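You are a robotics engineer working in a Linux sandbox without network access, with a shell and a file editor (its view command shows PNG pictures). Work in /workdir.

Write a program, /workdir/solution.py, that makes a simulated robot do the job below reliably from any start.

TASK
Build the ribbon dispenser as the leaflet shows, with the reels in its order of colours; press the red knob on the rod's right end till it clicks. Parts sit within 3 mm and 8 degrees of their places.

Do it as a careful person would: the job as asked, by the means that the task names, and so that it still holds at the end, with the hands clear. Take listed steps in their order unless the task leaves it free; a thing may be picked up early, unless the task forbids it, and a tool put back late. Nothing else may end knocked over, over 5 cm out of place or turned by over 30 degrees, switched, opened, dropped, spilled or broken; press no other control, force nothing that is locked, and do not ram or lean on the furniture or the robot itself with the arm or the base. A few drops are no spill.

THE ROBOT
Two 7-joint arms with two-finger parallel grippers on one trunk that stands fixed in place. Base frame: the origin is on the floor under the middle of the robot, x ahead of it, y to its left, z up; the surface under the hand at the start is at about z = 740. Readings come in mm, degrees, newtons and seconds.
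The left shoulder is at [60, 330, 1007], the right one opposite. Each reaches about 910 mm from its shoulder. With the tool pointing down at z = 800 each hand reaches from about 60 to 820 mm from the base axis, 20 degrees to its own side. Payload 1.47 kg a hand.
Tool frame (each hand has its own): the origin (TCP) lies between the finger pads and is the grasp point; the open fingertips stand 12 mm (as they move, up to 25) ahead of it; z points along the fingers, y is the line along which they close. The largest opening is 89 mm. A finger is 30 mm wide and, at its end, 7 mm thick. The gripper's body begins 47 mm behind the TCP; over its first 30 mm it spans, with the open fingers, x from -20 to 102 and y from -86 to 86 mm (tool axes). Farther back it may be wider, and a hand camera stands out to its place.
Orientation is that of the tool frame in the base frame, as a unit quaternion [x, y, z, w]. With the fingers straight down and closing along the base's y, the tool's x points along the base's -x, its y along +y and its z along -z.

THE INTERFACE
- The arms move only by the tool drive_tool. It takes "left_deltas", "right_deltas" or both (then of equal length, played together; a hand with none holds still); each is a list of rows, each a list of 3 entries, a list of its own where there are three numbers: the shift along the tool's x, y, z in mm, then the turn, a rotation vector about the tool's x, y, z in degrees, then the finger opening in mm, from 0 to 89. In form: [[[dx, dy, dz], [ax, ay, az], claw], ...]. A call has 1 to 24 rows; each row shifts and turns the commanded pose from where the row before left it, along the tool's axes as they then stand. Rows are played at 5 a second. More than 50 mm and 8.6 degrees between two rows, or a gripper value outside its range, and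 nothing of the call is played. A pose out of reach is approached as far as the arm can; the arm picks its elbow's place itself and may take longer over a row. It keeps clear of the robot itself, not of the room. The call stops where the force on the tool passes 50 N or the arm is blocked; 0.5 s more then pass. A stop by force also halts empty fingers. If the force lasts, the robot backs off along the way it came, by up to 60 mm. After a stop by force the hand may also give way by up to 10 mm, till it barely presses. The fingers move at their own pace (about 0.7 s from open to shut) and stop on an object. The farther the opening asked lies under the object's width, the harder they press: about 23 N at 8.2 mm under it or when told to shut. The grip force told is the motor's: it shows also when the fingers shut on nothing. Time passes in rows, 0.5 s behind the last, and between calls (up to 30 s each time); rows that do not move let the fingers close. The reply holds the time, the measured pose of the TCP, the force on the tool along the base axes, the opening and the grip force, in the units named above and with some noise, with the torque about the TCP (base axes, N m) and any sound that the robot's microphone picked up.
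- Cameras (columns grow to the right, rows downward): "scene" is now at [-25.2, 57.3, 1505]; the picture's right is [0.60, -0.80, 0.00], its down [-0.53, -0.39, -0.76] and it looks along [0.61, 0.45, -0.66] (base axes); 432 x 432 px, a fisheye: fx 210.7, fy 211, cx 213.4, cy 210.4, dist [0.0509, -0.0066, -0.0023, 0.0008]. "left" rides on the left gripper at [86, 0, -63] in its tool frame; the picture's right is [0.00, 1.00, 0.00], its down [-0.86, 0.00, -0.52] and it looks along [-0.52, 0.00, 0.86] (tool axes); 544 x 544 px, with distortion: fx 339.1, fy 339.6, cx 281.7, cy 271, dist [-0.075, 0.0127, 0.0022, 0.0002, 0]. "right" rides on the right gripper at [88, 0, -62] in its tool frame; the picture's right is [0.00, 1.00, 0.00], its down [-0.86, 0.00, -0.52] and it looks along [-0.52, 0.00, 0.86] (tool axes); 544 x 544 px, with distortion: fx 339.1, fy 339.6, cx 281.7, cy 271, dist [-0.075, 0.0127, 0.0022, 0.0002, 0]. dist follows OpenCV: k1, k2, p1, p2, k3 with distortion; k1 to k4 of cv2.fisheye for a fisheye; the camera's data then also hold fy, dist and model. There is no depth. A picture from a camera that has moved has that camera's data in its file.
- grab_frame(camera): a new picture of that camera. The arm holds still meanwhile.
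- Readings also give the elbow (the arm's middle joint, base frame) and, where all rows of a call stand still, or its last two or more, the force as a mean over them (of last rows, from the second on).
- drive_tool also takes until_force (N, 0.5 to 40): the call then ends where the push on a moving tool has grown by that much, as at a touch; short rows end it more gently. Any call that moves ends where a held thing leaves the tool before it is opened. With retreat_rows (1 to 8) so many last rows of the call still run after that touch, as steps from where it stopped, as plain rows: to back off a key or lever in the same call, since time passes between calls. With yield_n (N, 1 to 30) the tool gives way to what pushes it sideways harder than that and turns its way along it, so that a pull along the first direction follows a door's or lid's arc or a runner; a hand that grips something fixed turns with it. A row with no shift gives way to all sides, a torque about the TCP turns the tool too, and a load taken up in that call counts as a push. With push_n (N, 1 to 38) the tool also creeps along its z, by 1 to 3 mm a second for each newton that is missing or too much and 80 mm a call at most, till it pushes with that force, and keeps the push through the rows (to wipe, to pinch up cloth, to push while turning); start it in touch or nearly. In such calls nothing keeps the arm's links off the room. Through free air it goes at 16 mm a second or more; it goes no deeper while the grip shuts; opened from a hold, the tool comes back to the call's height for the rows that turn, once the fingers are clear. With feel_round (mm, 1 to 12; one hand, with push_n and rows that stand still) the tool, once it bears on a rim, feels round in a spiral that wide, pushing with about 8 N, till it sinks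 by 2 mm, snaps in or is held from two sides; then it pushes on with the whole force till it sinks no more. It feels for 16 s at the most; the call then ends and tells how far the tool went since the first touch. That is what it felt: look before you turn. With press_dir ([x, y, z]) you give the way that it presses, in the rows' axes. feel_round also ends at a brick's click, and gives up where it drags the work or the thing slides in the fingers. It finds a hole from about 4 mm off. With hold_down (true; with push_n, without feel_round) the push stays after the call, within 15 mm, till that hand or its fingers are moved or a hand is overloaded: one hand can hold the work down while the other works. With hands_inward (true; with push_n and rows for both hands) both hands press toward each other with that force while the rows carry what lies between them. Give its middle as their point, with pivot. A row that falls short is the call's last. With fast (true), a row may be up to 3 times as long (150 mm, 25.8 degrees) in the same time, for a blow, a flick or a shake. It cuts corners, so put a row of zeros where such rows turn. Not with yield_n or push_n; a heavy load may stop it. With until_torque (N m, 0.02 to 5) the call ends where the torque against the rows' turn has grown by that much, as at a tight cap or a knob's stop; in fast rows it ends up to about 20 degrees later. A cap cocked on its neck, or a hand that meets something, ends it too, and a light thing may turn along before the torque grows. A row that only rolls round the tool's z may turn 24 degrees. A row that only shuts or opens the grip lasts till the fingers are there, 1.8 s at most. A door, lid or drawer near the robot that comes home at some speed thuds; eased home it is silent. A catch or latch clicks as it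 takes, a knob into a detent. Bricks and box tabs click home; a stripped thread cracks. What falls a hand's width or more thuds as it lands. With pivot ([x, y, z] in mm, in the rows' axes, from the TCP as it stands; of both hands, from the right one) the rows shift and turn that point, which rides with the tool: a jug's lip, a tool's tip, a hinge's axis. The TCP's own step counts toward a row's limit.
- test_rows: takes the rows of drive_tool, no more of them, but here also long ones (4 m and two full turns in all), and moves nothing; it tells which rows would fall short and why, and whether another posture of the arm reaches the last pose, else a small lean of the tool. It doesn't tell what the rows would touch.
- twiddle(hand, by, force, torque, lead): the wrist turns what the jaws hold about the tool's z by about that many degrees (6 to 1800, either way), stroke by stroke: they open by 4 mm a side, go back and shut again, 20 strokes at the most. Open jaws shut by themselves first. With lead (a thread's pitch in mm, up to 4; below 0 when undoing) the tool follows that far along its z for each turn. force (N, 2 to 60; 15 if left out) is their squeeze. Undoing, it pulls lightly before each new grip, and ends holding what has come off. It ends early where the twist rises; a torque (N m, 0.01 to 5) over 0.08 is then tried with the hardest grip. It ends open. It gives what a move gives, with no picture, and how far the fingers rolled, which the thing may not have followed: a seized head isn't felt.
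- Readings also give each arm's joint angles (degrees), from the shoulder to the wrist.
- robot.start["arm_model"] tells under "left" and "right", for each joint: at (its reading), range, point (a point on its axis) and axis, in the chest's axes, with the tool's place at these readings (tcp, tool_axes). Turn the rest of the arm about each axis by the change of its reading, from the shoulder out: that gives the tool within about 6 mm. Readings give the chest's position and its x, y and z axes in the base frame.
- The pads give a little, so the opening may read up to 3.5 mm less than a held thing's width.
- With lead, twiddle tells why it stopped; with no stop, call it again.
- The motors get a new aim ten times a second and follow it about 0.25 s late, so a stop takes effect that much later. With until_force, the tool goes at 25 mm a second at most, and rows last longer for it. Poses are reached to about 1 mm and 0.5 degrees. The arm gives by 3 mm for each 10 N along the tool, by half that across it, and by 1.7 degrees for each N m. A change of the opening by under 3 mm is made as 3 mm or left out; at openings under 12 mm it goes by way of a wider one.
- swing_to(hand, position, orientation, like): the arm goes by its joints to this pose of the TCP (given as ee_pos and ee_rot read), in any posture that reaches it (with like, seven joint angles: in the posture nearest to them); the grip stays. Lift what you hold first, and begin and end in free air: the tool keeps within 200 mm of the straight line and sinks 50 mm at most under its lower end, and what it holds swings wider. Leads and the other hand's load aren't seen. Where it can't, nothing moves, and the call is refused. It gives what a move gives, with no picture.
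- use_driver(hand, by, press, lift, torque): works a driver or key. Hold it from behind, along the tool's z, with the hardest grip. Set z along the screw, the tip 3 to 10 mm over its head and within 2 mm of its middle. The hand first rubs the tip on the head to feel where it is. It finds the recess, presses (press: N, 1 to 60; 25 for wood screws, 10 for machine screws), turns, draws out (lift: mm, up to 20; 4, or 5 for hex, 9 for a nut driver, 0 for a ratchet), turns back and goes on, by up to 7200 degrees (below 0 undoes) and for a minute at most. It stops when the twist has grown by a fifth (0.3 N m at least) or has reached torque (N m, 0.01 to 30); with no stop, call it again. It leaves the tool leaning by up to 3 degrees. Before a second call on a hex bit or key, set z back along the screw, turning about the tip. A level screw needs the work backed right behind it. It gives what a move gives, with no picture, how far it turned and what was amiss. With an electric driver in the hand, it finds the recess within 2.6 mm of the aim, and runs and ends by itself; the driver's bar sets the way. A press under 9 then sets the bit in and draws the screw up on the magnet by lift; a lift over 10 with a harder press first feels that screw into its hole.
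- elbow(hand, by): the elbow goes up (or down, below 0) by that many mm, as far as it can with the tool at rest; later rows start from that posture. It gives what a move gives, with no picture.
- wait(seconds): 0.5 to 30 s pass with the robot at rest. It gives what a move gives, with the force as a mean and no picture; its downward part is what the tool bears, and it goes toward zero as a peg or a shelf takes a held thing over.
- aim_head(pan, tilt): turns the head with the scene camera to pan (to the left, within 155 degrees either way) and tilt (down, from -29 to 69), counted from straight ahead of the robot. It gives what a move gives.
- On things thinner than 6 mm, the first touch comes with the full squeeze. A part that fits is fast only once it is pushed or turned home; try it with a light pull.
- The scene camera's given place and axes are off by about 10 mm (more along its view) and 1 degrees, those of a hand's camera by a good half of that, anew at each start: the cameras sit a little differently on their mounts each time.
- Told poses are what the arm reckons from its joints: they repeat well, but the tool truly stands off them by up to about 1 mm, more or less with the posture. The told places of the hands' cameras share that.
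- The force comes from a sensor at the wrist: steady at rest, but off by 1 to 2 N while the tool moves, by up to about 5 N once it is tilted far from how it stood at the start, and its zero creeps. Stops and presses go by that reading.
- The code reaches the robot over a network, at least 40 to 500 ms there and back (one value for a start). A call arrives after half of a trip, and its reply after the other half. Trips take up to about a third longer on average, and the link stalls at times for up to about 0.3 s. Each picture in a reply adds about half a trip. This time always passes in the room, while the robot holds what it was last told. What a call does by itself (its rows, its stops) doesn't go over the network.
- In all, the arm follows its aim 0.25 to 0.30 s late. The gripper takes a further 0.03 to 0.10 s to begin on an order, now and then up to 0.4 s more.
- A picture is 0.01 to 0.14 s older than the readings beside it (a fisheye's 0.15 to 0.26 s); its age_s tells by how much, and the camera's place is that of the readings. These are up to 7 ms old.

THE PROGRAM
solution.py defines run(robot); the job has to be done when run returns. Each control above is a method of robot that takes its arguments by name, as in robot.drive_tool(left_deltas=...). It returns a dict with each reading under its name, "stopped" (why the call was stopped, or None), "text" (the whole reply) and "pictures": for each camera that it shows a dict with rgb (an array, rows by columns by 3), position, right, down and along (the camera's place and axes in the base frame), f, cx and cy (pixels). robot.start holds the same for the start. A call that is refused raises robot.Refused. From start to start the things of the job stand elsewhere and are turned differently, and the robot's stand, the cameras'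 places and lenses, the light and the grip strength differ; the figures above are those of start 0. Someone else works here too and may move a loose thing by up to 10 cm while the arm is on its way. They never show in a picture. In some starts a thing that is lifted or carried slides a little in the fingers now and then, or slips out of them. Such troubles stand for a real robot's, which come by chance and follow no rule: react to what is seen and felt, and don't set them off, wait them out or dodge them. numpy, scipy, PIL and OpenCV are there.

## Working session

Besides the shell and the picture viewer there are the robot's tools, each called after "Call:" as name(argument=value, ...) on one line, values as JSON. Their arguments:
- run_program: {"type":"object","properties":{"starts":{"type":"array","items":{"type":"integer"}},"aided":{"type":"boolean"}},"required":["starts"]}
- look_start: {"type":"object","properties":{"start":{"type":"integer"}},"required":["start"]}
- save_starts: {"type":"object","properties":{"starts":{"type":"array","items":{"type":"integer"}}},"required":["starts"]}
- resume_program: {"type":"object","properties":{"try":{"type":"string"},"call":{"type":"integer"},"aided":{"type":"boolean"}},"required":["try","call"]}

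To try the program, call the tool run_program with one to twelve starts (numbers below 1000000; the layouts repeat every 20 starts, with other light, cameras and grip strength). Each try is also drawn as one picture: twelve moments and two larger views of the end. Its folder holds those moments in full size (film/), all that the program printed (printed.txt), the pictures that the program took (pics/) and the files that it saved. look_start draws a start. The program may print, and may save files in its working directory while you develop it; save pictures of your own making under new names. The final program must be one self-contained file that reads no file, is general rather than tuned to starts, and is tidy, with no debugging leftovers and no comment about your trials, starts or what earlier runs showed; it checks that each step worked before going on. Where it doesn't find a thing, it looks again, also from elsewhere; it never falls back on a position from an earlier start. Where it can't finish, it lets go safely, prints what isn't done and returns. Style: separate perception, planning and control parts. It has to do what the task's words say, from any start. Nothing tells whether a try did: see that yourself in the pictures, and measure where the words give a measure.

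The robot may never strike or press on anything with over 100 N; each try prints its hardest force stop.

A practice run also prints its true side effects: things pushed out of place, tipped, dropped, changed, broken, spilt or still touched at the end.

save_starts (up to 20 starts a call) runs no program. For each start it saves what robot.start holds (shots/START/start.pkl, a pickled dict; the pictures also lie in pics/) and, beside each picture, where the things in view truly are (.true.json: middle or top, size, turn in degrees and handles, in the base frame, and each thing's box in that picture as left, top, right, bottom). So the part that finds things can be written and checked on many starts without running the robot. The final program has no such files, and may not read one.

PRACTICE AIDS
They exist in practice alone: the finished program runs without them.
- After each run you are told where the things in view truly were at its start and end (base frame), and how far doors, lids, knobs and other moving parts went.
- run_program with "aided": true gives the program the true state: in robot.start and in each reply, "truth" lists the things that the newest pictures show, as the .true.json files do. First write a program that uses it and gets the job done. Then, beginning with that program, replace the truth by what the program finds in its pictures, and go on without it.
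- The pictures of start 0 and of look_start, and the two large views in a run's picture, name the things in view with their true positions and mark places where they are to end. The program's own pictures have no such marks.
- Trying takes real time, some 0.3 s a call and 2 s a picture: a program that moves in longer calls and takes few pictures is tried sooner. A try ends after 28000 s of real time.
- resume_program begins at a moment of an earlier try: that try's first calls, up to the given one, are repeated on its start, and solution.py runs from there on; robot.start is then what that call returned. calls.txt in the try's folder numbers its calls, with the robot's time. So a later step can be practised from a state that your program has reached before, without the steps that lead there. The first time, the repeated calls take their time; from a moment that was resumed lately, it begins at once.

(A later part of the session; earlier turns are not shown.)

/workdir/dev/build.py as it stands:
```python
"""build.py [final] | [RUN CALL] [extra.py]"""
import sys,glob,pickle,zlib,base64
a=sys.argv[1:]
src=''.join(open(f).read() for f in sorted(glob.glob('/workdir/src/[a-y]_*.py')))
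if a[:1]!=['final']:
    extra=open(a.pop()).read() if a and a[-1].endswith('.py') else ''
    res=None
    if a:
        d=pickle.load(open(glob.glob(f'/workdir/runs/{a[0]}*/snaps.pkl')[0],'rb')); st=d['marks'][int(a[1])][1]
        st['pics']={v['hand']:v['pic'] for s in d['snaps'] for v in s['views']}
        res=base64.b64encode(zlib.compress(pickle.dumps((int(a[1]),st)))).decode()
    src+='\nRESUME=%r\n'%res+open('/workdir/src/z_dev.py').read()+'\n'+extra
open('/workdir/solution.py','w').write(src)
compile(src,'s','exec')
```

```bash
cd /workdir && cat src/f_control.py; cat src/z_dev.py
```

```text
# ---------------------------------------------------------------------------
# Control: driving the arms
# ---------------------------------------------------------------------------

class Slipped(Exception):
    """What a hand held is no longer between its fingers."""

    def __init__(self, hand):
        super().__init__(f"something slipped from the {hand} hand")
        self.hand = hand


class Arms:
    """Drives the hands by poses in the base frame, and keeps count of what they were last told."""

    def __init__(self, robot):
        self.robot, self.reading = robot, robot.start
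        self.aim = {hand: self.pose(hand) for hand in HANDS}
        self.claw = {hand: self.width(hand) for hand in HANDS}
        self.holding = {}       # for each hand that holds something, how wide that is
        self.snaps = 0          # how many snaps and clicks have been heard

    def pose(self, hand):
        pose = shift(*self.reading[hand + "_ee_pos"])
        pose[:3, :3] = Rotation.from_quat(self.reading[hand + "_ee_rot"]).as_matrix()
        return pose

    def width(self, hand):
        return float(self.reading[hand + "_gripper_width"])

    def force(self, hand):
        return np.array(self.reading.get(hand + "_mean force", self.reading[hand + "_force"]), float)

    def wound(self, hand):
        """The winding of the pose aimed at, on the side of the stops where the last joint is."""
        wound, joint = winding(hand, self.aim[hand]), self.reading[hand + "_joint angles"][6] + 180
        return wound + 360 * np.round((joint - wound) / 360)

    def rows(self, hand, leg):
        steps = [untwist(inverse(a) @ b) for a, b in zip(leg, leg[1:])]
        return {hand + "_deltas": [[step[:3].tolist(), step[3:].tolist(), float(self.claw[hand])] for step in steps]}

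    def can_play(self, hand, poses):
        """Asks the robot whether the poses are in reach."""
        leg = [self.aim[hand]] + poses[::-int(np.ceil(len(poses) / 24))][::-1]
        return "fall short" not in self.robot.test_rows(**self.rows(hand, leg))["text"]

    def elbow_off(self, hand):
        """How far an elbow has strayed from the highest place that it could take."""
        return high_elbow(hand, self.aim[hand]) - self.reading[hand + "_elbow"]

    def raise_elbow(self, hand):
        if np.linalg.norm(self.elbow_off(hand)) > 70:
            self.reading = self.robot.elbow(hand=hand, by=float(np.clip(self.elbow_off(hand)[2] + 10, 10, 400)))
            self.check_holds()

    def awry(self, hand):
        """Whether an arm has got into a posture that leaves it little room: wrist turned over, or elbow down."""
        return abs(self.reading[hand + "_joint angles"][4]) > 110 or np.linalg.norm(self.elbow_off(hand)) > 200

    def swing(self, hand, pose):
        """Goes by the joints to a pose, in the arm's usual posture, if the robot finds a way."""
        like = [-SIDE[hand] * bearing(hand, pose), 0, 0, 110, 0, 60, winding(hand, pose) - 180]
        with contextlib.suppress(self.robot.Refused):
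            self.reading = self.robot.swing_to(hand=hand, position=pose[:3, 3].tolist(), like=np.array(like).tolist(),
                                               orientation=Rotation.from_matrix(pose[:3, :3]).as_quat().tolist())
            self.aim[hand] = self.pose(hand)
            self.check_holds()

    def drive(self, legs, **options):
        """One call, in which each hand that is named goes from pose to pose."""
        for hand, leg in legs.items():
            options.update(self.rows(hand, leg))
            self.aim[hand] = leg[-1]
        self.reading = self.robot.drive_tool(**options)
        heard = [line for line in self.reading["text"].lower().splitlines() if "heard" in line]
        self.snaps += any("snap" in line or "click" in line for line in heard)
        for hand in HANDS:
            if hand not in legs and self.reading["stopped"] and apart(self.aim[hand], self.pose(hand))[0] > 1.2:
                self.aim[hand] = self.pose(hand)

    def play(self, hand, poses, **options):
        """Plays the poses as rows, and lets the readings correct the aim. Returns what was amiss, or None."""
        for first in range(0, len(poses), 24):
            leg = [self.aim[hand]] + poses[first:first + 24]
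            self.drive({hand: leg}, **options)
            if self.reading["stopped"]:
                passed = [blend(a, b, share) for a, b in zip(leg, leg[1:]) for share in np.linspace(0, 1, 21)]
                self.aim[hand] = min(passed, key=lambda pose: sum(apart(pose, self.pose(hand))))
                break
        self.check_holds()
        distance, angle = apart(self.aim[hand], self.pose(hand))
        if np.linalg.norm(self.force(hand)) > 7:
            return self.reading["stopped"] or "the hand bears on something"
        if distance > 4 or angle > 2:
            self.aim[hand] = self.pose(hand)
            return self.reading["stopped"] or "the pose is out of reach"
        self.aim[hand] = blend(self.aim[hand], self.pose(hand), 0.7)
        return self.reading["stopped"]

    def check_holds(self):
        for hand, width in self.holding.items():
            if self.width(hand) < width - 3.5:
                del self.holding[hand]
                raise Slipped(hand)

    def glide(self, hand, goals, step=25.0, **options):
        """Goes straight through the goals."""
        return self.play(hand, track(hand, self.aim[hand], self.wound(hand), goals, step), **options)

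    def feel(self, hand, *goals, force=4.0, step=5.0):
        """Goes slowly through the goals, till the hand meets something."""
        return self.glide(hand, goals, step, until_force=force)

    def squeeze(self):
        """Presses the hands toward each other, ever harder till something snaps, and parts them again."""
        snaps, between = self.snaps, self.pose("left")[:3, 3] - self.pose("right")[:3, 3]
        for force in (10, 15, 20, 25, 30, 36):
            self.drive({hand: [self.aim[hand]] * 7 for hand in HANDS}, push_n=force, hands_inward=True,
                       pivot=(between / 2 @ self.pose("right")[:3, :3]).tolist())
            if self.snaps > snaps:
                break
        spans = np.r_[np.linspace(0, 0.7 * force + 8, 9), 0.7 * force + 8]
        self.drive({hand: [shift(*SIDE[hand] * span * unit(between)) @ self.aim[hand] for span in spans]
                    for hand in HANDS})
        self.aim = {hand: self.pose(hand) for hand in HANDS}

    def trim(self, hand, goal, back, within=0.35, point=(0, 0, 0)):
        """Lines a point of the tool up with the goal, each time coming from the side that back points to."""
        for _ in range(4):
            miss = carry(goal, point) - carry(self.pose(hand), point)
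            if np.linalg.norm(np.cross(miss, unit(back))) < within and apart(goal, self.pose(hand))[1] < within + 0.2:
                return
            if self.play(hand, [shift(*back) @ goal, goal], until_force=10):
                return

    def wiggle(self, hand, way, steps):
        """Moves by some steps along the way, swaying a little so that nothing that is drawn out stays jammed."""
        start = self.aim[hand]
        sway = [0.5, 0.5, -0.5, -0.5] * steps
        poses = [shift(*way * (i + 1) / steps) @ start @ shift(sway[i], sway[i]) for i in range(steps)]
        return self.play(hand, poses + [shift(*way) @ start] * 4)

    def set_claw(self, hand, opening):
        self.claw[hand] = opening
        self.holding.pop(hand, None)
        self.play(hand, [self.aim[hand]] * 3)

    def grip(self, hand, width):
        """Shuts the fingers. Tells whether they hold something of this width."""
        self.set_claw(hand, 0)
        if -4 < self.width(hand) - width < 2.5:
            self.holding[hand] = self.width(hand)
        return hand in self.holding

    def picture(self, hand):
        return self.robot.grab_frame(camera=hand)["pictures"][hand]


# ======================= development only =======================
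import pickle, time, base64, zlib, traceback, os
np.set_printoptions(precision=2, suppress=True, linewidth=200)
DEV = dict(calls=0, log=[], job=None, snaps=[], truth=None, t0=time.time())
def log(*a):
    j = DEV['job']
    DEV['log'].append('[%d %.0f] ' % (DEV['calls'], j.arms.reading['t'] if j else 0) + ' '.join(str(x) for x in a))
def state_of(job):
    S = job.scene; L = lambda l: (l.pose, l.mean, l.spread)
    par = lambda t: t.parent if t.parent in HANDS else -1 if t.parent is S.table else S.things.index(t.parent)
    return dict(things=[(t.kind, par(t), L(t.link), t.colour) for t in S.things], mounts={h: L(S.mounts[h]) for h in HANDS},
                lenses={h: S.lenses[h].error for h in HANDS}, table=L(S.table.link), leaflets=S.leaflets,
                order=[S.things.index(r) for r in job.order] if job.order else None, aim=dict(job.arms.aim), claw=dict(job.arms.claw), holding=dict(job.arms.holding),
                extra={k: copy.deepcopy(v) for k, v in vars(job).items() if k not in ('arms', 'scene', 'planner', 'tools', 'latest', 'order')},
                reading={k: v for k, v in job.arms.reading.items() if k not in ('pictures', 'truth', 'arm_model')})
def restore(job, st):
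    S = job.scene
    def setl(l, v): l.pose, l.mean, l.spread = v
    S.things = [Thing(k, None, np.eye(4), (0,) * 6) for k, *_ in st['things']]
    for t, (k, p, l, c) in zip(S.things, st['things']):
        t.parent = p if p in HANDS else S.table if p == -1 else S.things[p]; setl(t.link, l); t.colour = c
    for h in HANDS: setl(S.mounts[h], st['mounts'][h]); S.lenses[h].error = st['lenses'][h]
    setl(S.table.link, st['table']); S.leaflets = st['leaflets']
    job.order = [S.things[i] for i in st['order']] if st['order'] else None
    job.arms.aim, job.arms.claw = dict(st['aim']), dict(st['claw'])
    vars(job).update(st['extra']); job.arms.holding = dict(st.get('holding', {}))
class Rec:
    def __init__(s, robot): s.r = robot; s.start = robot.start; s.Refused = robot.Refused
    def __getattr__(s, name):
        def call(**kw):
            DEV['calls'] += 1
            out = getattr(s.r, name)(**kw)
            if out.get('truth'): DEV['truth'] = out['truth']
            DEV['last'] = out
            return out
        return call
def _wrap(cls, name, after=None, before=None):
    f = getattr(cls, name)
    def g(self, *a, **k):
        if before: before(self, *a, **k)
        out = f(self, *a, **k)
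        if after: after(self, out, *a, **k)
        return out
    setattr(cls, name, g)
KNOWN = ('t:', 'left', 'right', 'chest', 'head pan')
def _played(A, out, hand, poses, **o):
    if not poses: return
    e = untwist(inverse(poses[-1]) @ A.pose(hand)); e[:3] = A.pose(hand)[:3, 3] - poses[-1][:3, 3]
    extra = [l for l in A.reading['text'].split('\n') if not l.startswith(KNOWN) and not l.startswith('stopped')]
    log(' ', hand[0], len(poses), o or '', 'p', A.pose(hand)[:3, 3].round(1), 'e', e.round(1), 'F', A.force(hand), 'w', A.width(hand), 'STOP ' + out[:70] if out else '', *extra)
_wrap(Arms, 'play', _played)
def _driven(A, out, legs, **o):
    if len(legs) > 1: log('  both', o.get('push_n'), *[x for h in HANDS for x in (A.pose(h)[:3, 3].round(1), A.force(h))], A.reading['stopped'], 'snaps', A.snaps)
_wrap(Arms, 'drive', _driven)
_wrap(Arms, 'can_play', lambda A, out, h, p: out or log('cannot', h, p[-1][:3, 3].round(), DEV['last']['text'][:150]))
_re = Arms.raise_elbow
def _relb(A, h):
    n, e = DEV['calls'], A.reading[h + '_elbow']; _re(A, h)
    if 0 and DEV['calls'] > n: log('  elbow', h, np.round(e), np.round(A.reading[h + '_elbow']), np.round(A.reading[h + '_joint angles']), (A.pose(h) - A.aim[h])[:3, 3].round(1))
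Arms.raise_elbow = _relb
_ch = Arms.check_holds
def _chk(A):
    try: _ch(A)
    except Slipped as e:
        log('SLIPPED', e.hand, A.pose(e.hand)[:3, 3].round(), A.reading['stopped']); raise
Arms.check_holds = _chk
def _looked(job, out, *hands):
    n = DEV['calls'] - len(hands)
    for v in out: n += 1; v.n = n
    DEV['snaps'].append(dict(call=DEV['calls'], state=state_of(job), truth=DEV['truth'], views=[dict(n=v.n, hand=v.hand, pic={k: x for k, x in v.picture.items() if k != 'rgb'}, openings=v.openings, tools={h: [l.pose for l in c] for h, c in v.tools.items()}) for v in out]))
_wrap(Job, 'look', _looked)
def _ns(views): return [v.n for v in views]
def _pp(p): return '%s yaw %.1f' % (p[:3, 3].round(1), yaw_of(p))
_wrap(Scene, 'follow', lambda S, out, views, c: log('follow', _ns(views), c.kind, out, _pp(c.pose()), 'moved', c.link.strayed()[[0, 1, 5]], 'agree %.2f' % agreement(traces_of(views, [c] + S.load(c), S.things)), 'slack', *[views[0].tools[v.hand][1].strayed() for v in views]))
_wrap(Scene, 'gauge', lambda S, out, views, p: log('gauge', _ns(views), p.kind, out, untwist(DEV['job'].hold[p.parent] @ p.link.pose), 'agree', *['%.2f' % agreement(traces_of([v], [p], S.things)) for v in views]))
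_wrap(Scene, 'sees', lambda S, out, views, p: log('sees', _ns(views), p.kind, out, p.link.strayed(), 'agree %.2f' % agreement(traces_of(views, [p], S.things))))
_wrap(Scene, 'find', lambda S, out, views, k: log('find', k, out, _pp(S.the(k).pose()) if out else ''))
_wrap(Scene, 'tell_bore', lambda S, out, v, k: log('bore', v.n, k.link.pose[:3, 0].round(1)))
_wrap(Scene, 'seek', lambda S, out, views, p, *a: log('seek', _ns(views), p.kind, p.colour, out, carry(p.pose(), p.shape.middle).round(1), 'x', p.pose()[:3, 0].round(2), 'z', p.pose()[:3, 2].round(2), 'agree %.2f' % agreement(traces_of(views[:4], [p], S.things)), 'truth', *[np.round(t['centre']) for t in DEV['truth'] or [] if p.kind in t['name'].split()[-1] and np.linalg.norm(np.array(t['centre']) - carry(p.pose(), p.shape.middle)) < 25]))
_wrap(Planner, 'site', lambda P, out, *a: log('site', _pp(out)))
for _n in ('direct', 'rescue'): _wrap(Planner, _n, lambda P, out, h, p, *a, _n=_n: out[1] and log('grasp', h, p.kind, _n, 'cost %.1f' % out[0], 'tilt %.0f' % tilt(p.pose() @ out[2] @ out[3]), 'w', out[1].width, out[1].opening, 'hold', untwist(out[3] @ inverse(FINGERS_DOWN)).round()))
_wrap(Scene, 'swung', lambda S, out, v, p: log('swung', untwist(p.link.pose @ DEV['job'].hold[p.parent]).round(1)))
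_wrap(Arms, 'swing', lambda A, out, h, p: log('SWING', h, np.round(A.reading[h + '_joint angles'])))
_bld = Job.build
def _build(j):
    try: _bld(j)
    except Trouble: raise
    except Exception: print(traceback.format_exc()[-700:]); raise
Job.build = _build
_wrap(Planner, 'route', lambda P, out, h, *a: out[1] and np.isfinite(out[1]) and log('route', h, 'short', out[1]))
def _step(name):
    def before(job, *a, **k):
        log('==', name, *[x.kind for x in a if isinstance(x, Thing)], 'real %.0f cpu %.0f' % (time.time() - DEV['t0'], time.process_time()))
        DEV.setdefault('marks', {})[DEV['calls']] = (name, state_of(job))
    if hasattr(Job, name): _wrap(Job, name, before=before)
for _n in ('hand_on', 'leave', 'fetch', 'search', 'inspect', 'recover', 'set_down', 'drag'): _step(_n)
_init = Job.__init__
def _new(job, robot):
    _init(job, robot); DEV['job'] = job
    if RESUME:
        DEV['calls'], st = pickle.loads(zlib.decompress(base64.b64decode(RESUME)))
        restore(job, st); job.arms.reading = st['reading']
        for h in HANDS: job.latest[h] = View(dict(st['pics'][h], rgb=np.zeros((544, 544, 3), np.uint8)), h, job.scene.mounts[h], job.scene.lenses[h], {g: [Link()] for g in HANDS}, {})
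        job.survey = lambda: None; job.set_board = lambda *a: None
Job.__init__ = _new
_run = run
def run(robot):
    try: _run(Rec(robot))
    except Exception: print(traceback.format_exc()[-900:])
    finally:
        log('end real %.0f cpu %.0f' % (time.time() - DEV['t0'], time.process_time()))
        DEV.setdefault('marks', {})[DEV['calls']] = ('end', state_of(DEV['job']))
        open('log.txt', 'w').write('\n'.join(DEV['log']) + '\n')
        pickle.dump(dict(snaps=DEV['snaps'], marks=DEV['marks']), open('snaps.pkl', 'wb'))
        print(DEV['log'][-1])
```

```bash
cd /workdir && sed -n 1,340p src/g_job.py
```

```text
# ---------------------------------------------------------------------------
# The job
# ---------------------------------------------------------------------------

ATTEMPTS = 5
MISHAPS = 12
HOVER = 70.0                                    # how far back a hand stops to look before it grips
TOOL_SLACK = (0.5, 0.5, 0.5, 0.12, 0.12, 0.12)     # how far a tool may stand off its reading
SURVEY = [("left", (520, 230), 440, 12, 17), ("right", (520, -120), 440, -3, 17),
          ("left", (680, 260), 440, 15, 30), ("right", (680, -60), 400, 0, 30),
          ("left", (600, 520), 440, 25, 25), ("right", (450, -260), 300, -70, 15),
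          ("left", (450, 330), 330, 60, 15), ("right", (450, 20), 320, -25, 15),
          ("right", (450, -200), 330, -40, 15), ("left", (480, 100), 280, 35, 25)]
PLATES = (("cheek", 5), ("cheek", 0), ("divider", 1), ("divider", 2), ("divider", 3), ("divider", 4))
ON_BOARD = {"reel": (1.5, 0.7, 0.5, 0, 2, 2), "divider": (0.5, 0.5, 0.5, 0.7, 2, 1),
            "cheek": (0.5, 0.5, 0.5, 0.7, 2, 1), "rod": (3, 0.7, 0.7, 0, 0.4, 0.4),
            "knob": (3, 0.7, 0.7, 0, 2, 2), "bar": (2, 0.7, 0.7, 0, 0.4, 0.4)}
# From a part's place on the board: where it waits to be gauged, from how far to the side it is watched there, the
# height from which it is lowered, and the shifts by which it is tried till it goes in.
PLATE_APPROACH = ((0, 0, 46), 70, 12.5, ((0, 0), (0, -0.7), (0, 0.7), (0.6, 0), (-0.6, 0), (0, -1.4), (0, 1.4),
                                         (0.7, 0.7), (-0.7, -0.7), (0.7, -0.7), (-0.7, 0.7)))
APPROACH = {"cheek": PLATE_APPROACH, "divider": PLATE_APPROACH,
            "reel": ((0, 0, 51), 0, 45, ((0, 0), (1.2, 0), (-1.2, 0), (2.4, 0), (-2.4, 0))),
            "bar": ((0, -22, 45), 50, 13, ((0, 0), (0, -0.7), (0, 0.7), (0, -1.4), (0, 1.4)))}
OFFSETS = ((0, 0), (0, 0), (1.2, 0), (-1.2, 0), (0, 1.2), (0, -1.2))    # by which the rod and the knob are tried
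# What it costs if this hand places a kind of part, and what handing a part on costs.
HANDEDNESS = {"cheek": {"right": 0, "left": 15}, "divider": {"right": 0, "left": 15}, "reel": {"left": 0, "right": 15},
              "rod": {"left": 0}, "knob": {"right": 0}, "bar": {"left": 0, "right": 0}}
HANDING_ON = 28
BOARD_FRONT = Box([-92, -45, BOARD_TOP], [92, 0, BOARD_TOP]).lattice(15.0)
# Shut fingers behind the rod's head and behind the knob.
BACKSTOP = holds((-ROD_HALF - FINGER_HALF, 0, 0), (14,), 0, (0,))[0][1]
PUSHER = holds((KNOB_HALF + FINGER_HALF, 0, 0), (14,), 0, (180,))[0][1]


class Trouble(Exception):
    """Something that the robot can't put right."""


class Stuck(Trouble):
    """A hand finds no way to a pose."""

    def __init__(self, hand):
        super().__init__(f"the {hand} hand can't get to where it is needed")
        self.hand = hand


class Lost(Exception):
    """A part is not where it ought to be, or can't be got there as it is held."""

    def __init__(self, part):
        super().__init__(f"the {part.kind} is astray")
        self.part = part


class Job:
    def __init__(self, robot):
        self.arms, self.scene = Arms(robot), Scene()
        self.planner = Planner(self.scene, self.arms)
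        self.tools, self.latest, self.hold = {}, {}, {}
        self.order, self.site, self.clicked, self.drags = None, None, False, 0

    @property
    def board(self):
        return self.scene.the("board")

    # Moving and looking

    def travel(self, hand, goal, opening, anyhow=False):
        """Takes a hand to the goal if the way is clear and in reach, or else anyhow. Tells whether it got there."""
        poses, short = self.planner.route(hand, goal, opening)
        if not poses or not anyhow and (short > 0 or not self.arms.can_play(hand, poses)):
            return False
        self.arms.claw[hand] = opening
        amiss = self.arms.play(hand, poses + poses[-1:])
        if amiss:
            self.arms.glide(hand, [raised(self.arms.aim[hand], 30)])
        self.arms.raise_elbow(hand)
        return not amiss

    def get_to(self, hand, goal, opening):
        """The same, but the other hand makes room if it has to."""
        if self.travel(hand, goal, opening):
            return True
        self.retire(OTHER[hand], goal)
        return self.travel(hand, goal, opening, anyhow=True)

    def move(self, hand, goal, opening=None):
        """The same, and if need be by way of its place of rest."""
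        for attempt in range(3):
            if self.get_to(hand, goal, self.arms.claw[hand] if opening is None else opening):
                return
            if attempt < 2:
                self.retire(hand)
        raise Stuck(hand)

    def retire(self, hand, *others):
        """Takes a hand out of the way of the other, and of these poses that it is to go to."""
        arms, rest = self.arms, self.planner.rest(hand, [self.arms.aim[OTHER[hand]], *others])
        arms.play(hand, self.planner.route(hand, rest, arms.claw[hand])[0])
        arms.raise_elbow(hand)
        if arms.awry(hand):
            arms.glide(hand, [raised(arms.aim[hand], rest[2, 3] + 30 - arms.aim[hand][2, 3])])
            if arms.aim[hand][2, 3] > rest[2, 3] - 30:
                arms.swing(hand, raised(rest, 30))

    def stand(self):
        """The chains of links that lead to the tools as they now stand."""
        for hand in HANDS:
            if hand not in self.tools or sum(apart(self.tools[hand][0].pose, self.arms.pose(hand))) > 0.4:
                self.tools[hand] = [Link(self.arms.pose(hand)), Link(np.eye(4), TOOL_SLACK)]
        return dict(self.tools)

    def look(self, *hands):
        openings = {hand: self.arms.width(hand) for hand in HANDS}
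        for hand in hands:
            self.latest[hand] = View(self.arms.picture(hand), hand, self.scene.mounts[hand], self.scene.lenses[hand],
                                     self.stand(), openings)
        return [self.latest[hand] for hand in hands]

    def watch(self, hand, points, yaw, pitch, distance=260):
        """Looks at the points, toward about this yaw."""
        wishes = [(abs(a) / 15 + abs(b) / 10 + c / 30, distance + c, yaw + a, pitch + b)
                  for a in range(-45, 46, 15) for b in (-20, -10, 0, 8) for c in (0, 30, 60, 100)]
        for tool in itertools.islice(self.planner.vantages(hand, self.latest[hand], points, wishes), 15):
            if self.travel(hand, tool, OPEN):
                break
        return self.look(hand)

    def watch_board(self, hand, points, yaw, pitch):
        """The same, with the points and the yaw given in the board's frame."""
        return self.watch(hand, carry(self.board.pose(), points), yaw + yaw_of(self.board.pose()), pitch)

    def look_round(self, spot):
        """Looks at a spot on the table from four sides."""
        spot = np.r_[spot[:2], self.scene.height]
        points, views = spot + Box([-60, -60, 0], [60, 60, 0]).lattice(30.0), []
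        for hand in HANDS:
            self.retire(OTHER[hand])
            for side in (130, 55):
                views += self.watch(hand, points, bearing(hand, shift(*spot)) + SIDE[hand] * side, 28, 280)
        return views

    def look_over(self, aside=(0, 0), hands=HANDS):
        """Looks over the whole table."""
        views = []
        for hand, spot, *where in SURVEY:
            if hand in hands:
                self.get_to(hand, looking_at([*np.add(spot, aside), self.scene.height], *where), OPEN)
                views += self.look(hand)
        return views

    def survey(self):
        """Finds the cameras' places, the things, and the order of the colours; if need be from other places."""
        for aside in ((0, 0), (35, -45), (-30, 45)):
            missing = self.scene.take_stock(self.look_over(aside))
            self.order = None if missing else self.scene.read_order()
            if self.order:
                return
        raise Trouble(f"the {missing} is not to be seen" if missing else "the leaflet can't be read")

    def search(self, carrier):
        """Looks over the table for the board or a holder that is no longer where it was."""
        spot, views = carrier.pose()[:3, 3], []
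        free = [hand for hand in HANDS if not self.planner.held_by(hand)]
        hand = max(free, key=lambda hand: SIDE[hand] * spot[1])
        self.retire(OTHER[hand])
        for side in (0, 70, -70, None):
            if side is None:
                views += self.look_over(hands=free)
            else:
                toward = bearing(hand, shift(*spot)) + SIDE[hand] * 25
                self.get_to(hand, looking_at(spot + [0, side, 0], 380, toward, 18), OPEN)
                views += self.look(hand)
            if self.scene.find(views, carrier.kind):
                if self.scene.follow(self.scene.best_views(views, carrier, 3), carrier):
                    return
        raise Trouble(f"the {carrier.kind} is not to be seen")

    def recover(self, part):
        """Finds a thing that has fallen or is not where it was thought to be. If it is still held, it is set down."""
        scene = self.scene
        if part.parent in HANDS:
            self.set_down(part.parent)
        spot = carry(part.pose(), part.shape.middle)
        part.put(scene.table, shift(*spot[:2]) @ turn(z=yaw_of(part.pose())), ON_TABLE)
        if part is self.board:
            return self.search(part)
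        for attempt in range(4):
            views = self.look_round(spot)
            self.check_carriers(views, spot)
            if scene.seek(views, part, spot, 60):
                return
            if attempt % 2 == 0:
                scene.seek(views + self.look_over((30 * attempt, 0)), part, spot, 220)
            spot = carry(part.pose(), part.shape.middle)
        raise Trouble(f"the {part.kind} is not to be seen")

    def check_carriers(self, views, spot):
        """Makes sure of where the board and the holders near a spot stand."""
        for carrier in self.scene.all_of("board", *SEATS):
            near = carrier.shape.hull.at(carrier.pose()).gap(np.r_[spot[:2], self.scene.height]) < 50
            if near and not self.scene.follow(self.scene.best_views(views, carrier, 2), carrier):
                self.search(carrier)

    # Taking and putting

    def take(self, hand, part, choose):
        """Grips a thing and lifts it. choose gives the grip, the turn of the thing and the hold on it."""
        arms = self.arms
        for attempt in range(ATTEMPTS):
            grip, way, hold = choose()
            if grip is None:
                raise Trouble(f"the {part.kind} lies where it can't be gripped")
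            tool = part.pose() @ way @ hold
            if self.reach(hand, part, way @ hold, grip.opening, wary=attempt % 2 == 0):
                start, unladen = arms.aim[hand], arms.force(hand)[2]
                if arms.grip(hand, grip.width):
                    seat = part.parent, part.link.pose, part.link.spread
                    part.put(hand, inverse(hold), grip.play)
                    self.hold[hand] = hold
                    if self.draw_out(hand, unladen - grip.weight):
                        if part is not self.board:
                            arms.glide(hand, [raised(arms.aim[hand], 16)], step=8)
                        self.planner.balked.clear()
                        return grip
                    arms.glide(hand, [start], step=3)
                    part.put(*seat)
                arms.set_claw(hand, grip.opening)
                arms.glide(hand, [backed(arms.aim[hand], 50)])
            if attempt or part.parent is self.scene.table:
                self.planner.balked.append(tool)
        raise Lost(part)

    def reach(self, hand, part, hold, opening, wary):
        """Brings the open fingers to a hold on a thing, looking on the way whether it stays. Tells whether it got
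        there. If it is not wary, it goes on also where the fingers keep it from seeing the thing."""
        arms, scene = self.arms, self.scene
        carrier = part if part is self.board else part.parent
        seated = carrier in scene.things
        tool = part.pose(self.stand()) @ hold
        try:
            self.move(hand, backed(tool, HOVER), OPEN)
        except Stuck:
            return False
        for back, leeway in ((self.planner.standoff(part, hold, opening), 12), (3, 5), (0, 3)):
            views, planned, first = self.look(*(HANDS if part.in_hand() else [hand])), tool, back > 3
            if seated and not scene.follow(views, carrier) and first:
                self.search(carrier)
                return False
            if part.in_hand() and first:
                scene.swung(views, part)
            if scene.sees(views, part):
                if part.kind == "knob" and first:
                    scene.tell_bore(self.latest[hand], part)
                tool = part.pose(self.stand()) @ hold
            elif first and not part.in_hand():
                raise Lost(part)
            elif first or wary:
                break
            if np.dot(apart(tool, planned), (1, 0.4)) > leeway:
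                break
            arms.claw[hand] = opening
            if back:
                blocked = arms.feel(hand, backed(tool, back), step=10)
            else:
                arms.trim(hand, tool, -3 * tool[:3, 2], within=0.5)
                blocked = arms.feel(hand, tool)
                if not blocked:
                    return True
            if blocked:
                break
        arms.glide(hand, [backed(planned, HOVER)])
        return False

    def hand_on(self, giver, opening, part, handovers):
        """Passes a part to the other hand, which takes it as it is needed for its place."""
        arms, taker, grip = self.arms, OTHER[giver], GRIPS[part.kind]
        for attempt, rank in enumerate((0, 0, 1, 2, 3, 4)):
            meetings = self.planner.meetings(giver, opening, part, handovers)
            if len(meetings) <= rank:
                break
            tool, way, hold = meetings[rank]
            self.retire(taker)
            if not (self.get_to(giver, tool, 0)
                    and self.travel(taker, backed(tool @ part.link.pose @ way @ hold, HOVER), OPEN)
                    and self.reach(taker, part, way @ hold, grip.opening, wary=attempt < 2)):
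                continue
            if arms.grip(taker, grip.width):
                part.put(taker, inverse(hold), grip.play)
                self.hold[taker] = hold
                arms.set_claw(giver, opening)
                arms.glide(giver, [backed(arms.aim[giver], 60)], step=12)
                return self.retire(giver)
            arms.set_claw(taker, grip.opening)
            arms.glide(taker, [backed(arms.aim[taker], HOVER)])
        raise Lost(part)

    def drag(self, part):
        """Draws a part that lies too near to something into the open."""
        arms, (hand, start, end) = self.arms, self.planner.drag(part)
        self.move(hand, raised(start, 20), 0)
        arms.feel(hand, raised(start, -20), force=2.5, step=4)
        move = shift(*(end - start)[:3, 3])
        arms.glide(hand, [arms.aim[hand], move @ arms.aim[hand]], step=4, push_n=4)
        arms.glide(hand, [raised(arms.aim[hand], 40)], step=10)
        part.put(part.parent, move @ part.link.pose, LOOSE)
        self.drags += 1

    def draw_out(self, hand, least_force):
        """Lifts a gripped thing. Stops and says so if it is too heavy, because its holder comes along."""
        for rise in (8, 14):
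            self.arms.wiggle(hand, rise * UP, 6)
            if self.arms.force(hand)[2] < least_force - 0.45:
                return False
        return True

    def let_go(self, hand, part, parent, pose, spread):
        self.arms.set_claw(hand, GRIPS[part.kind].release)
        part.put(parent, pose, spread)
        self.arms.glide(hand, [backed(self.arms.aim[hand], 50)], step=12)

    def set_down(self, hand):
        """Lays what a hand still holds on bare table, and lifts the hand from where the thing has left it."""
        arms, part = self.arms, self.planner.held_by(hand)
        if arms.holding.pop(hand, None):
            self.retire(OTHER[hand])
            self.get_to(hand, raised(self.planner.clear_spot(hand), 30), 0)
            arms.feel(hand, raised(arms.aim[hand], self.scene.height + 10 - arms.aim[hand][2, 3]), force=3, step=4)
            arms.set_claw(hand, min(arms.width(hand) + 12, OPEN))
        part.put(self.scene.table, inverse(self.scene.table.pose()) @ part.pose(self.stand()), LOOSE)
        arms.glide(hand, [backed(arms.aim[hand], 50)], step=12)

    def gauge(self, hand, part, points, yaw):
        """Measures board and held part with both cameras, the free one looking from about this side. Returns what turns
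        a wished pose of the part on the board into the tool's pose, or None if they were not both seen."""
        views = self.watch_board(OTHER[hand], points, yaw, 55) + self.look(hand)
        if not self.scene.follow(views, self.board):
```

```bash
cd /workdir && sed -n 341,660p src/g_job.py
```

```text
            self.search(self.board)
            return None
        if not self.scene.gauge(views, part):
            return None
        self.scene.settle(views, [self.board, part] + self.scene.load(self.board), ((2, 2),))
        tools = views[0].tools
        tail = inverse(part.pose(tools)) @ tools[hand][0].pose
        return lambda pose: self.board.pose() @ pose @ tail

    def bring(self, hand, part, waiting, points, yaw):
        """Holds a part at a pose on the board and gauges it there, with these points of the board in view."""
        for aside in (0, 0, -25, 25, 0):
            tool = self.board.pose() @ waiting @ inverse(part.link.pose)
            if apart(tool, self.arms.aim[hand])[0] > 15:
                self.move(hand, raised(tool, 18))
            self.arms.feel(hand, tool)
            tool_for = self.gauge(hand, part, points, yaw + aside)
            if tool_for and apart(tool_for(waiting), self.arms.aim[hand])[0] < 15:
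                return tool_for
        raise Lost(part)

    def confirm(self, hand, part):
        """Makes sure that a part is seen where it was put."""
        views, place = self.look(hand), part.link.mean
        for yaw in (70, 110, None):
            if not self.scene.follow(views, self.board):
                self.search(self.board)
            elif self.scene.sees(views, part) and self.in_place(part, place):
                return
            if yaw:
                self.retire(OTHER[hand])
                views = self.watch_board(hand, carry(place, part.shape.core), yaw, 35)
        raise Lost(part)

    def in_place(self, part, place):
        """Whether a part is within 3 mm and 8 degrees of a place. Along the rod, the plates keep a reel near enough;
        and till the click, rod and knob may stand out a little."""
        along = 5 if part.kind == "reel" else 14 if part.kind in ("rod", "knob") and not self.clicked else 3
        for way in GRIPS[part.kind].ways:
            miss = untwist(inverse(self.board.pose() @ place @ way) @ part.pose())
            if np.linalg.norm(miss[:3] / [along, 3, 3]) < 1 and np.linalg.norm(miss[3:]) < 8:
                return True
        return False

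    def done(self, part, place):
        """Whether a part is on the board at this place. One that has fallen into it counts."""
        if part.parent is self.scene.table and self.in_place(part, place):
            part.put(self.board, inverse(self.board.pose()) @ part.pose(), ON_BOARD[part.kind])
        return part.parent is self.board and apart(part.link.pose, place)[0] < PITCH / 2

    def board_stays(self, hand, before):
        """Tells from a new picture whether the board still stands where it did."""
        return self.scene.follow(self.look(hand), self.board) and apart(before, self.board.pose())[0] < 3.5

    def set_board(self):
        """Turns the board's front to the robot, at a site that leaves room for both hands."""
        board, grip, planner = self.board, GRIPS["board"], self.planner
        if self.site is not None and sum(apart(self.site, board.pose())) < 20:
            return
        site = self.site = planner.site()
        if sum(apart(site, board.pose())) < 1:
            return
        body, boxes = hand_skin(grip.opening), planner.fixtures([board])
        hand, hold = min(((hand, hold) for hand in HANDS for _, hold in grip.holds), key=lambda option: sum(
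            planner.best_way(option[0], pose, grip.ways, option[1], body, boxes)[0] for pose in (board.pose(), site)))
        self.take(hand, board, lambda: (grip, np.eye(4), hold))
        self.move(hand, raised(site, 20) @ hold)
        self.arms.feel(hand, raised(site, -4) @ hold, force=4, step=4)
        self.let_go(hand, board, self.scene.table, inverse(self.scene.table.pose()) @ site, ON_TABLE)
        self.move(hand, backed(site @ hold, HOVER + 30), OPEN)
        if not self.scene.follow(self.look(hand), board):
            self.search(board)

    def fetch(self, part, place):
        """Gets a part into a hand, by way of the other if need be. Returns the hand, and the place as it suits that."""
        planner, hands = self.planner, HANDEDNESS[part.kind]
        for hand in filter(self.arms.awry, HANDS):
            self.retire(hand)
        if part.parent.kind in SEATS:
            self.scene.reseat(part.parent)

        @functools.cache
        def handovers(taker):
            return planner.handovers(taker, part, place) if taker in hands and part.kind != "knob" else []

        def grasp(hand, direct, bound=HOPELESS):
            if direct:
                return planner.direct(hand, part, place, bound)
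            return planner.rescue(hand, part, handovers(OTHER[hand]), bound)

        plans = sorted([(price, hand, True) for hand, price in hands.items()]
                       + [(HANDING_ON + hands.get(OTHER[hand], 40) / 5, hand, False) for hand in HANDS])
        least, (extra, hand, direct) = HOPELESS, plans[0]
        for price, *how in plans:
            if price < least:
                cost, grip, _, _ = grasp(*how, least - price)
                if grip:
                    least, extra, (hand, direct) = price + cost, price, how
        if least - extra > CRAMPED and part.parent is self.scene.table and self.drags < 3:
            self.drag(part)
            raise Lost(part)
        self.drags = 0
        grip = self.take(hand, part, lambda: grasp(hand, direct)[1:])
        if not direct:
            self.hand_on(hand, grip.release, part, handovers(OTHER[hand]))
            hand = OTHER[hand]
        return hand, place @ planner.place_way(hand, part, place, self.hold[hand])[1]

    def lower_in(self, part, place):
        """Takes a part and lowers it into its place on the board."""
        waiting, side, gate, offsets = APPROACH[part.kind]
        hand, place = self.fetch(part, place)
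        waiting = shift(*waiting) @ place
        points = np.vstack([carry(waiting, part.shape.core[:60]), carry(place, part.shape.core[:20])])
        for _ in range(ATTEMPTS):
            tool_for, before = self.bring(hand, part, waiting, points, 90 + side * SIDE[hand]), self.board.pose()
            tools = [tool_for(shift(x + self.leaning(part, place), y) @ place) for x, y in offsets]
            self.arms.feel(hand, tool_for(waiting))
            if self.peck(hand, tools, gate) and self.board_stays(OTHER[hand], before):
                self.let_go(hand, part, self.board, place, ON_BOARD[part.kind])
                return self.confirm(OTHER[hand], part)
            self.arms.glide(hand, [raised(self.arms.aim[hand], gate), raised(tool_for(waiting), 20)], step=8)
        raise Lost(part)

    def peck(self, hand, tools, gate):
        """Comes gently down to each of these poses in turn, from the gate's height. Tells whether one was reached."""
        for tool in tools:
            self.arms.feel(hand, raised(tool, gate), raised(tool, -3), step=3.5)
            short = self.arms.pose(hand)[2, 3] - tool[2, 3]
            if short < 2 or short > gate:
                return short < 2
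        return False

    def leaning(self, part, place):
        """How far along the board the tops of the plates on both sides of a reel's place lean."""
        tops = [carry(plate.link.pose, [0, 0, 50])[0] - place[0, 3] for plate in self.scene.load(self.board)
                if plate.kind in ("cheek", "divider") and abs(plate.link.pose[0, 3] - place[0, 3]) < PITCH]
        return np.clip(np.mean(tops), -1.2, 1.2) if part.kind == "reel" else 0.0

    # The steps of the leaflet

    def set_plates(self):
        """Sets the cheeks, then the dividers. While the board's middle is free, it can be put back if it was moved."""
        for kind, slot in PLATES:
            if not any(self.done(part, SLOTS[slot]) for part in self.scene.all_of(kind)):
                if len(self.scene.load(self.board)) < 3:
                    self.set_board()
                spare = [part for part in self.scene.all_of(kind) if part.parent is not self.board]
                self.lower_in(min(spare, key=lambda part: (part.parent is not self.scene.table, part.pose()[0, 3])),
                              SLOTS[slot])

    def set_reels(self):
        for reel, bay in zip(self.order, BAYS):
            if not self.done(reel, bay):
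                self.lower_in(reel, bay)

    def thread_rod(self):
        """Pushes the rod in from the left while the other hand watches that the board stays."""
        arms, rod = self.arms, self.scene.the("rod")
        if self.done(rod, ROD_PLACE):
            return
        self.inspect()
        place, shaft = self.fetch(rod, ROD_PLACE)[1], ROD_HALF - ROD_NECK
        waiting = shift(-shaft - 12) @ place
        points = carry(waiting, np.linspace(0, 100, 30)[:, None] * [1, 0, 0] + [0, 0, 5])
        for y, z in OFFSETS:
            tool_for, target = self.bring("left", rod, waiting, points, 90), shift(0, y, z) @ place
            tip, along = carry(rod.link.pose, [ROD_HALF, 0, 0]), self.board.pose()[:3, 0]
            arms.trim("left", tool_for(shift(-shaft - 3) @ target), -3 * along, 0.5, tip)
            self.watch_board("right", BOARD_FRONT, 90, 50)
            if self.push_rod([tool_for(shift(-out) @ target) for out in (163, 132, 101, 70, 39, 8, 0)]):
                out = (tool_for(target) - arms.pose("left"))[:3, 3] @ along
                self.let_go("left", rod, self.board, shift(-out) @ place, ON_BOARD["rod"])
                return self.confirm("right", rod)
            arms.glide("left", [tool_for(waiting)], step=8)
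        raise Lost(rod)

    def push_rod(self, strokes):
        """Goes from pose to pose, each a plate farther. Tells whether the rod went in and not the board along."""
        self.scene.follow(self.look("right"), self.board)
        start = self.board.pose()
        for tool in strokes[:-1]:
            self.arms.feel("left", tool, step=6)
            if not self.board_stays("right", start) or apart(tool, self.arms.pose("left"))[0] > 3:
                return False
        for _ in range(3):
            self.arms.feel("left", strokes[-1], force=3, step=3)
            if apart(strokes[-1], self.arms.pose("left"))[0] < 2.5:
                break
        return True

    def set_knob(self):
        """Slides the knob over the rod's tip, while the other hand's shut fingers back the rod's head."""
        arms, rod, knob = self.arms, self.scene.the("rod"), self.scene.the("knob")
        if self.done(knob, KNOB_PLACE):
            return
        place = self.fetch(knob, KNOB_PLACE)[1]
        waiting = shift(50, 0, 10) @ place
        points = carry(waiting, circle(-KNOB_HALF - 1, 8)[::4])
        for y, z in OFFSETS:
            tool_for = self.bring("right", knob, waiting, points, 30)
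            tip = carry(rod.link.pose, [ROD_HALF, 0, 0])
            target = shift(0, y + tip[1] - place[1, 3], z + tip[2] - place[2, 3]) @ place
            arms.feel("right", tool_for(shift(24) @ target))
            self.close_in("left", ROD_PLACE @ BACKSTOP)
            arms.trim("right", tool_for(shift(18) @ target), 3 * self.board.pose()[:3, 0], 0.6)
            arms.feel("right", tool_for(shift(2.5) @ target), force=6, step=2)
            if apart(tool_for(target), arms.pose("right"))[0] < 6:
                arms.set_claw("right", GRIPS["knob"].release)
                knob.put(self.board, shift(2) @ place, ON_BOARD["knob"])
                arms.glide("right", [tool_for(shift(32) @ place)], step=10)
                return
            arms.glide("right", [tool_for(shift(30) @ target)], step=5)
            self.draw_back("left")
        raise Lost(knob)

    def close_in(self, hand, pose):
        """Brings the shut fingers from outside to a pose at the board's end."""
        tool, outside = (self.board.pose() @ shift(-SIDE[hand] * out) @ pose for out in (0, 12))
        if sum(apart(outside, self.arms.aim[hand])) > 30:
            self.move(hand, raised(outside, 45), 0)
        self.arms.set_claw(hand, 0)
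        self.arms.feel(hand, outside, tool, force=6, step=4)

    def draw_back(self, hand):
        outside = shift(*-SIDE[hand] * 10 * self.board.pose()[:3, 0]) @ self.arms.aim[hand]
        self.arms.glide(hand, [outside, raised(outside, 50)], step=12)

    def press_knob(self):
        """Presses the knob home between the shut fingers of both hands, till it clicks."""
        knob = self.scene.the("knob")
        for _ in range(3):
            if self.clicked:
                return
            snaps = self.arms.snaps
            self.close_in("left", ROD_PLACE @ BACKSTOP)
            self.close_in("right", shift(2) @ KNOB_PLACE @ PUSHER)
            self.arms.squeeze()
            self.clicked = self.arms.snaps > snaps
            for hand in HANDS:
                self.draw_back(hand)
            knob.put(self.board, KNOB_PLACE, ON_BOARD["knob"])
            self.watch_board("right", carry(KNOB_PLACE, knob.shape.core), 110, 35)
            self.confirm("right", knob)
        if not self.clicked:
            raise Trouble("the knob does not click")

    def set_bar(self):
        if not self.done(self.scene.the("bar"), BAR_PLACE):
            self.lower_in(self.scene.the("bar"), BAR_PLACE)

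    def inspect(self):
        """Looks at the dispenser from both sides, and makes sure that each part is in its place."""
        scene, views, parts = self.scene, [], self.scene.load(self.board)
        for hand in HANDS:
            self.retire(OTHER[hand])
            views += self.watch_board(hand, BOARD_FRONT + 30 * UP, 90 + SIDE[hand] * 35, 40)
        if not scene.follow(views, self.board):
            self.search(self.board)
        for part in parts:
            place = min(ALL_PLACES[part.kind], key=lambda place: apart(place, part.link.pose)[0])
            if not self.in_place(part, place) or part.colour and not scene.has_its_colour(views, part):
                if self.clicked and part.kind != "bar":
                    raise Trouble(f"a {part.kind} is not in its place")
                raise Lost(part)

    # The whole

    def build(self):
        """Goes through the steps. After a mishap the lost thing is sought, and what is left is taken up again."""
        self.survey()
        lost = None
        for _ in range(MISHAPS):
            try:
                if lost:
                    self.recover(lost)
                for step in (self.set_plates, self.set_reels, self.thread_rod, self.set_knob, self.press_knob,
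                             self.set_bar, self.inspect):
                    step()
                return
            except (Slipped, Stuck) as mishap:
                lost, reason = self.planner.held_by(mishap.hand) or self.planner.held_by(OTHER[mishap.hand]), mishap
            except Lost as mishap:
                lost, reason = mishap.part, mishap
        raise Trouble(f"too much has gone wrong, and now {reason}")

    def leave(self):
        """Sets down what the hands still hold, and takes them out of the way."""
        for hand in HANDS:
            if self.planner.held_by(hand):
                with contextlib.suppress(Slipped):
                    self.set_down(hand)
        for hand in HANDS:
            self.retire(hand)

    def undone(self):
        """Words for what is not yet on the board."""
        if not self.order:
            return ["everything"]
        wanted = {kind: len(places) for kind, places in ALL_PLACES.items()}
        for part in self.scene.load(self.board):
            wanted[part.kind] -= 1
        words = [f"{count} x {kind}" for kind, count in wanted.items() if count]
        return words if self.clicked else words + ["the knob's click"]


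def run(robot):
    job = Job(robot)
    try:
        job.build()
    except Exception as trouble:
        print(f"Stopped: {trouble}. Not done: {', '.join(job.undone()) or 'nothing else'}.")
    job.leave()
```

```bash
cd /workdir && python3 dev/build.py && wc solution.py
```

```text
  2641  16057 133512 solution.py
```

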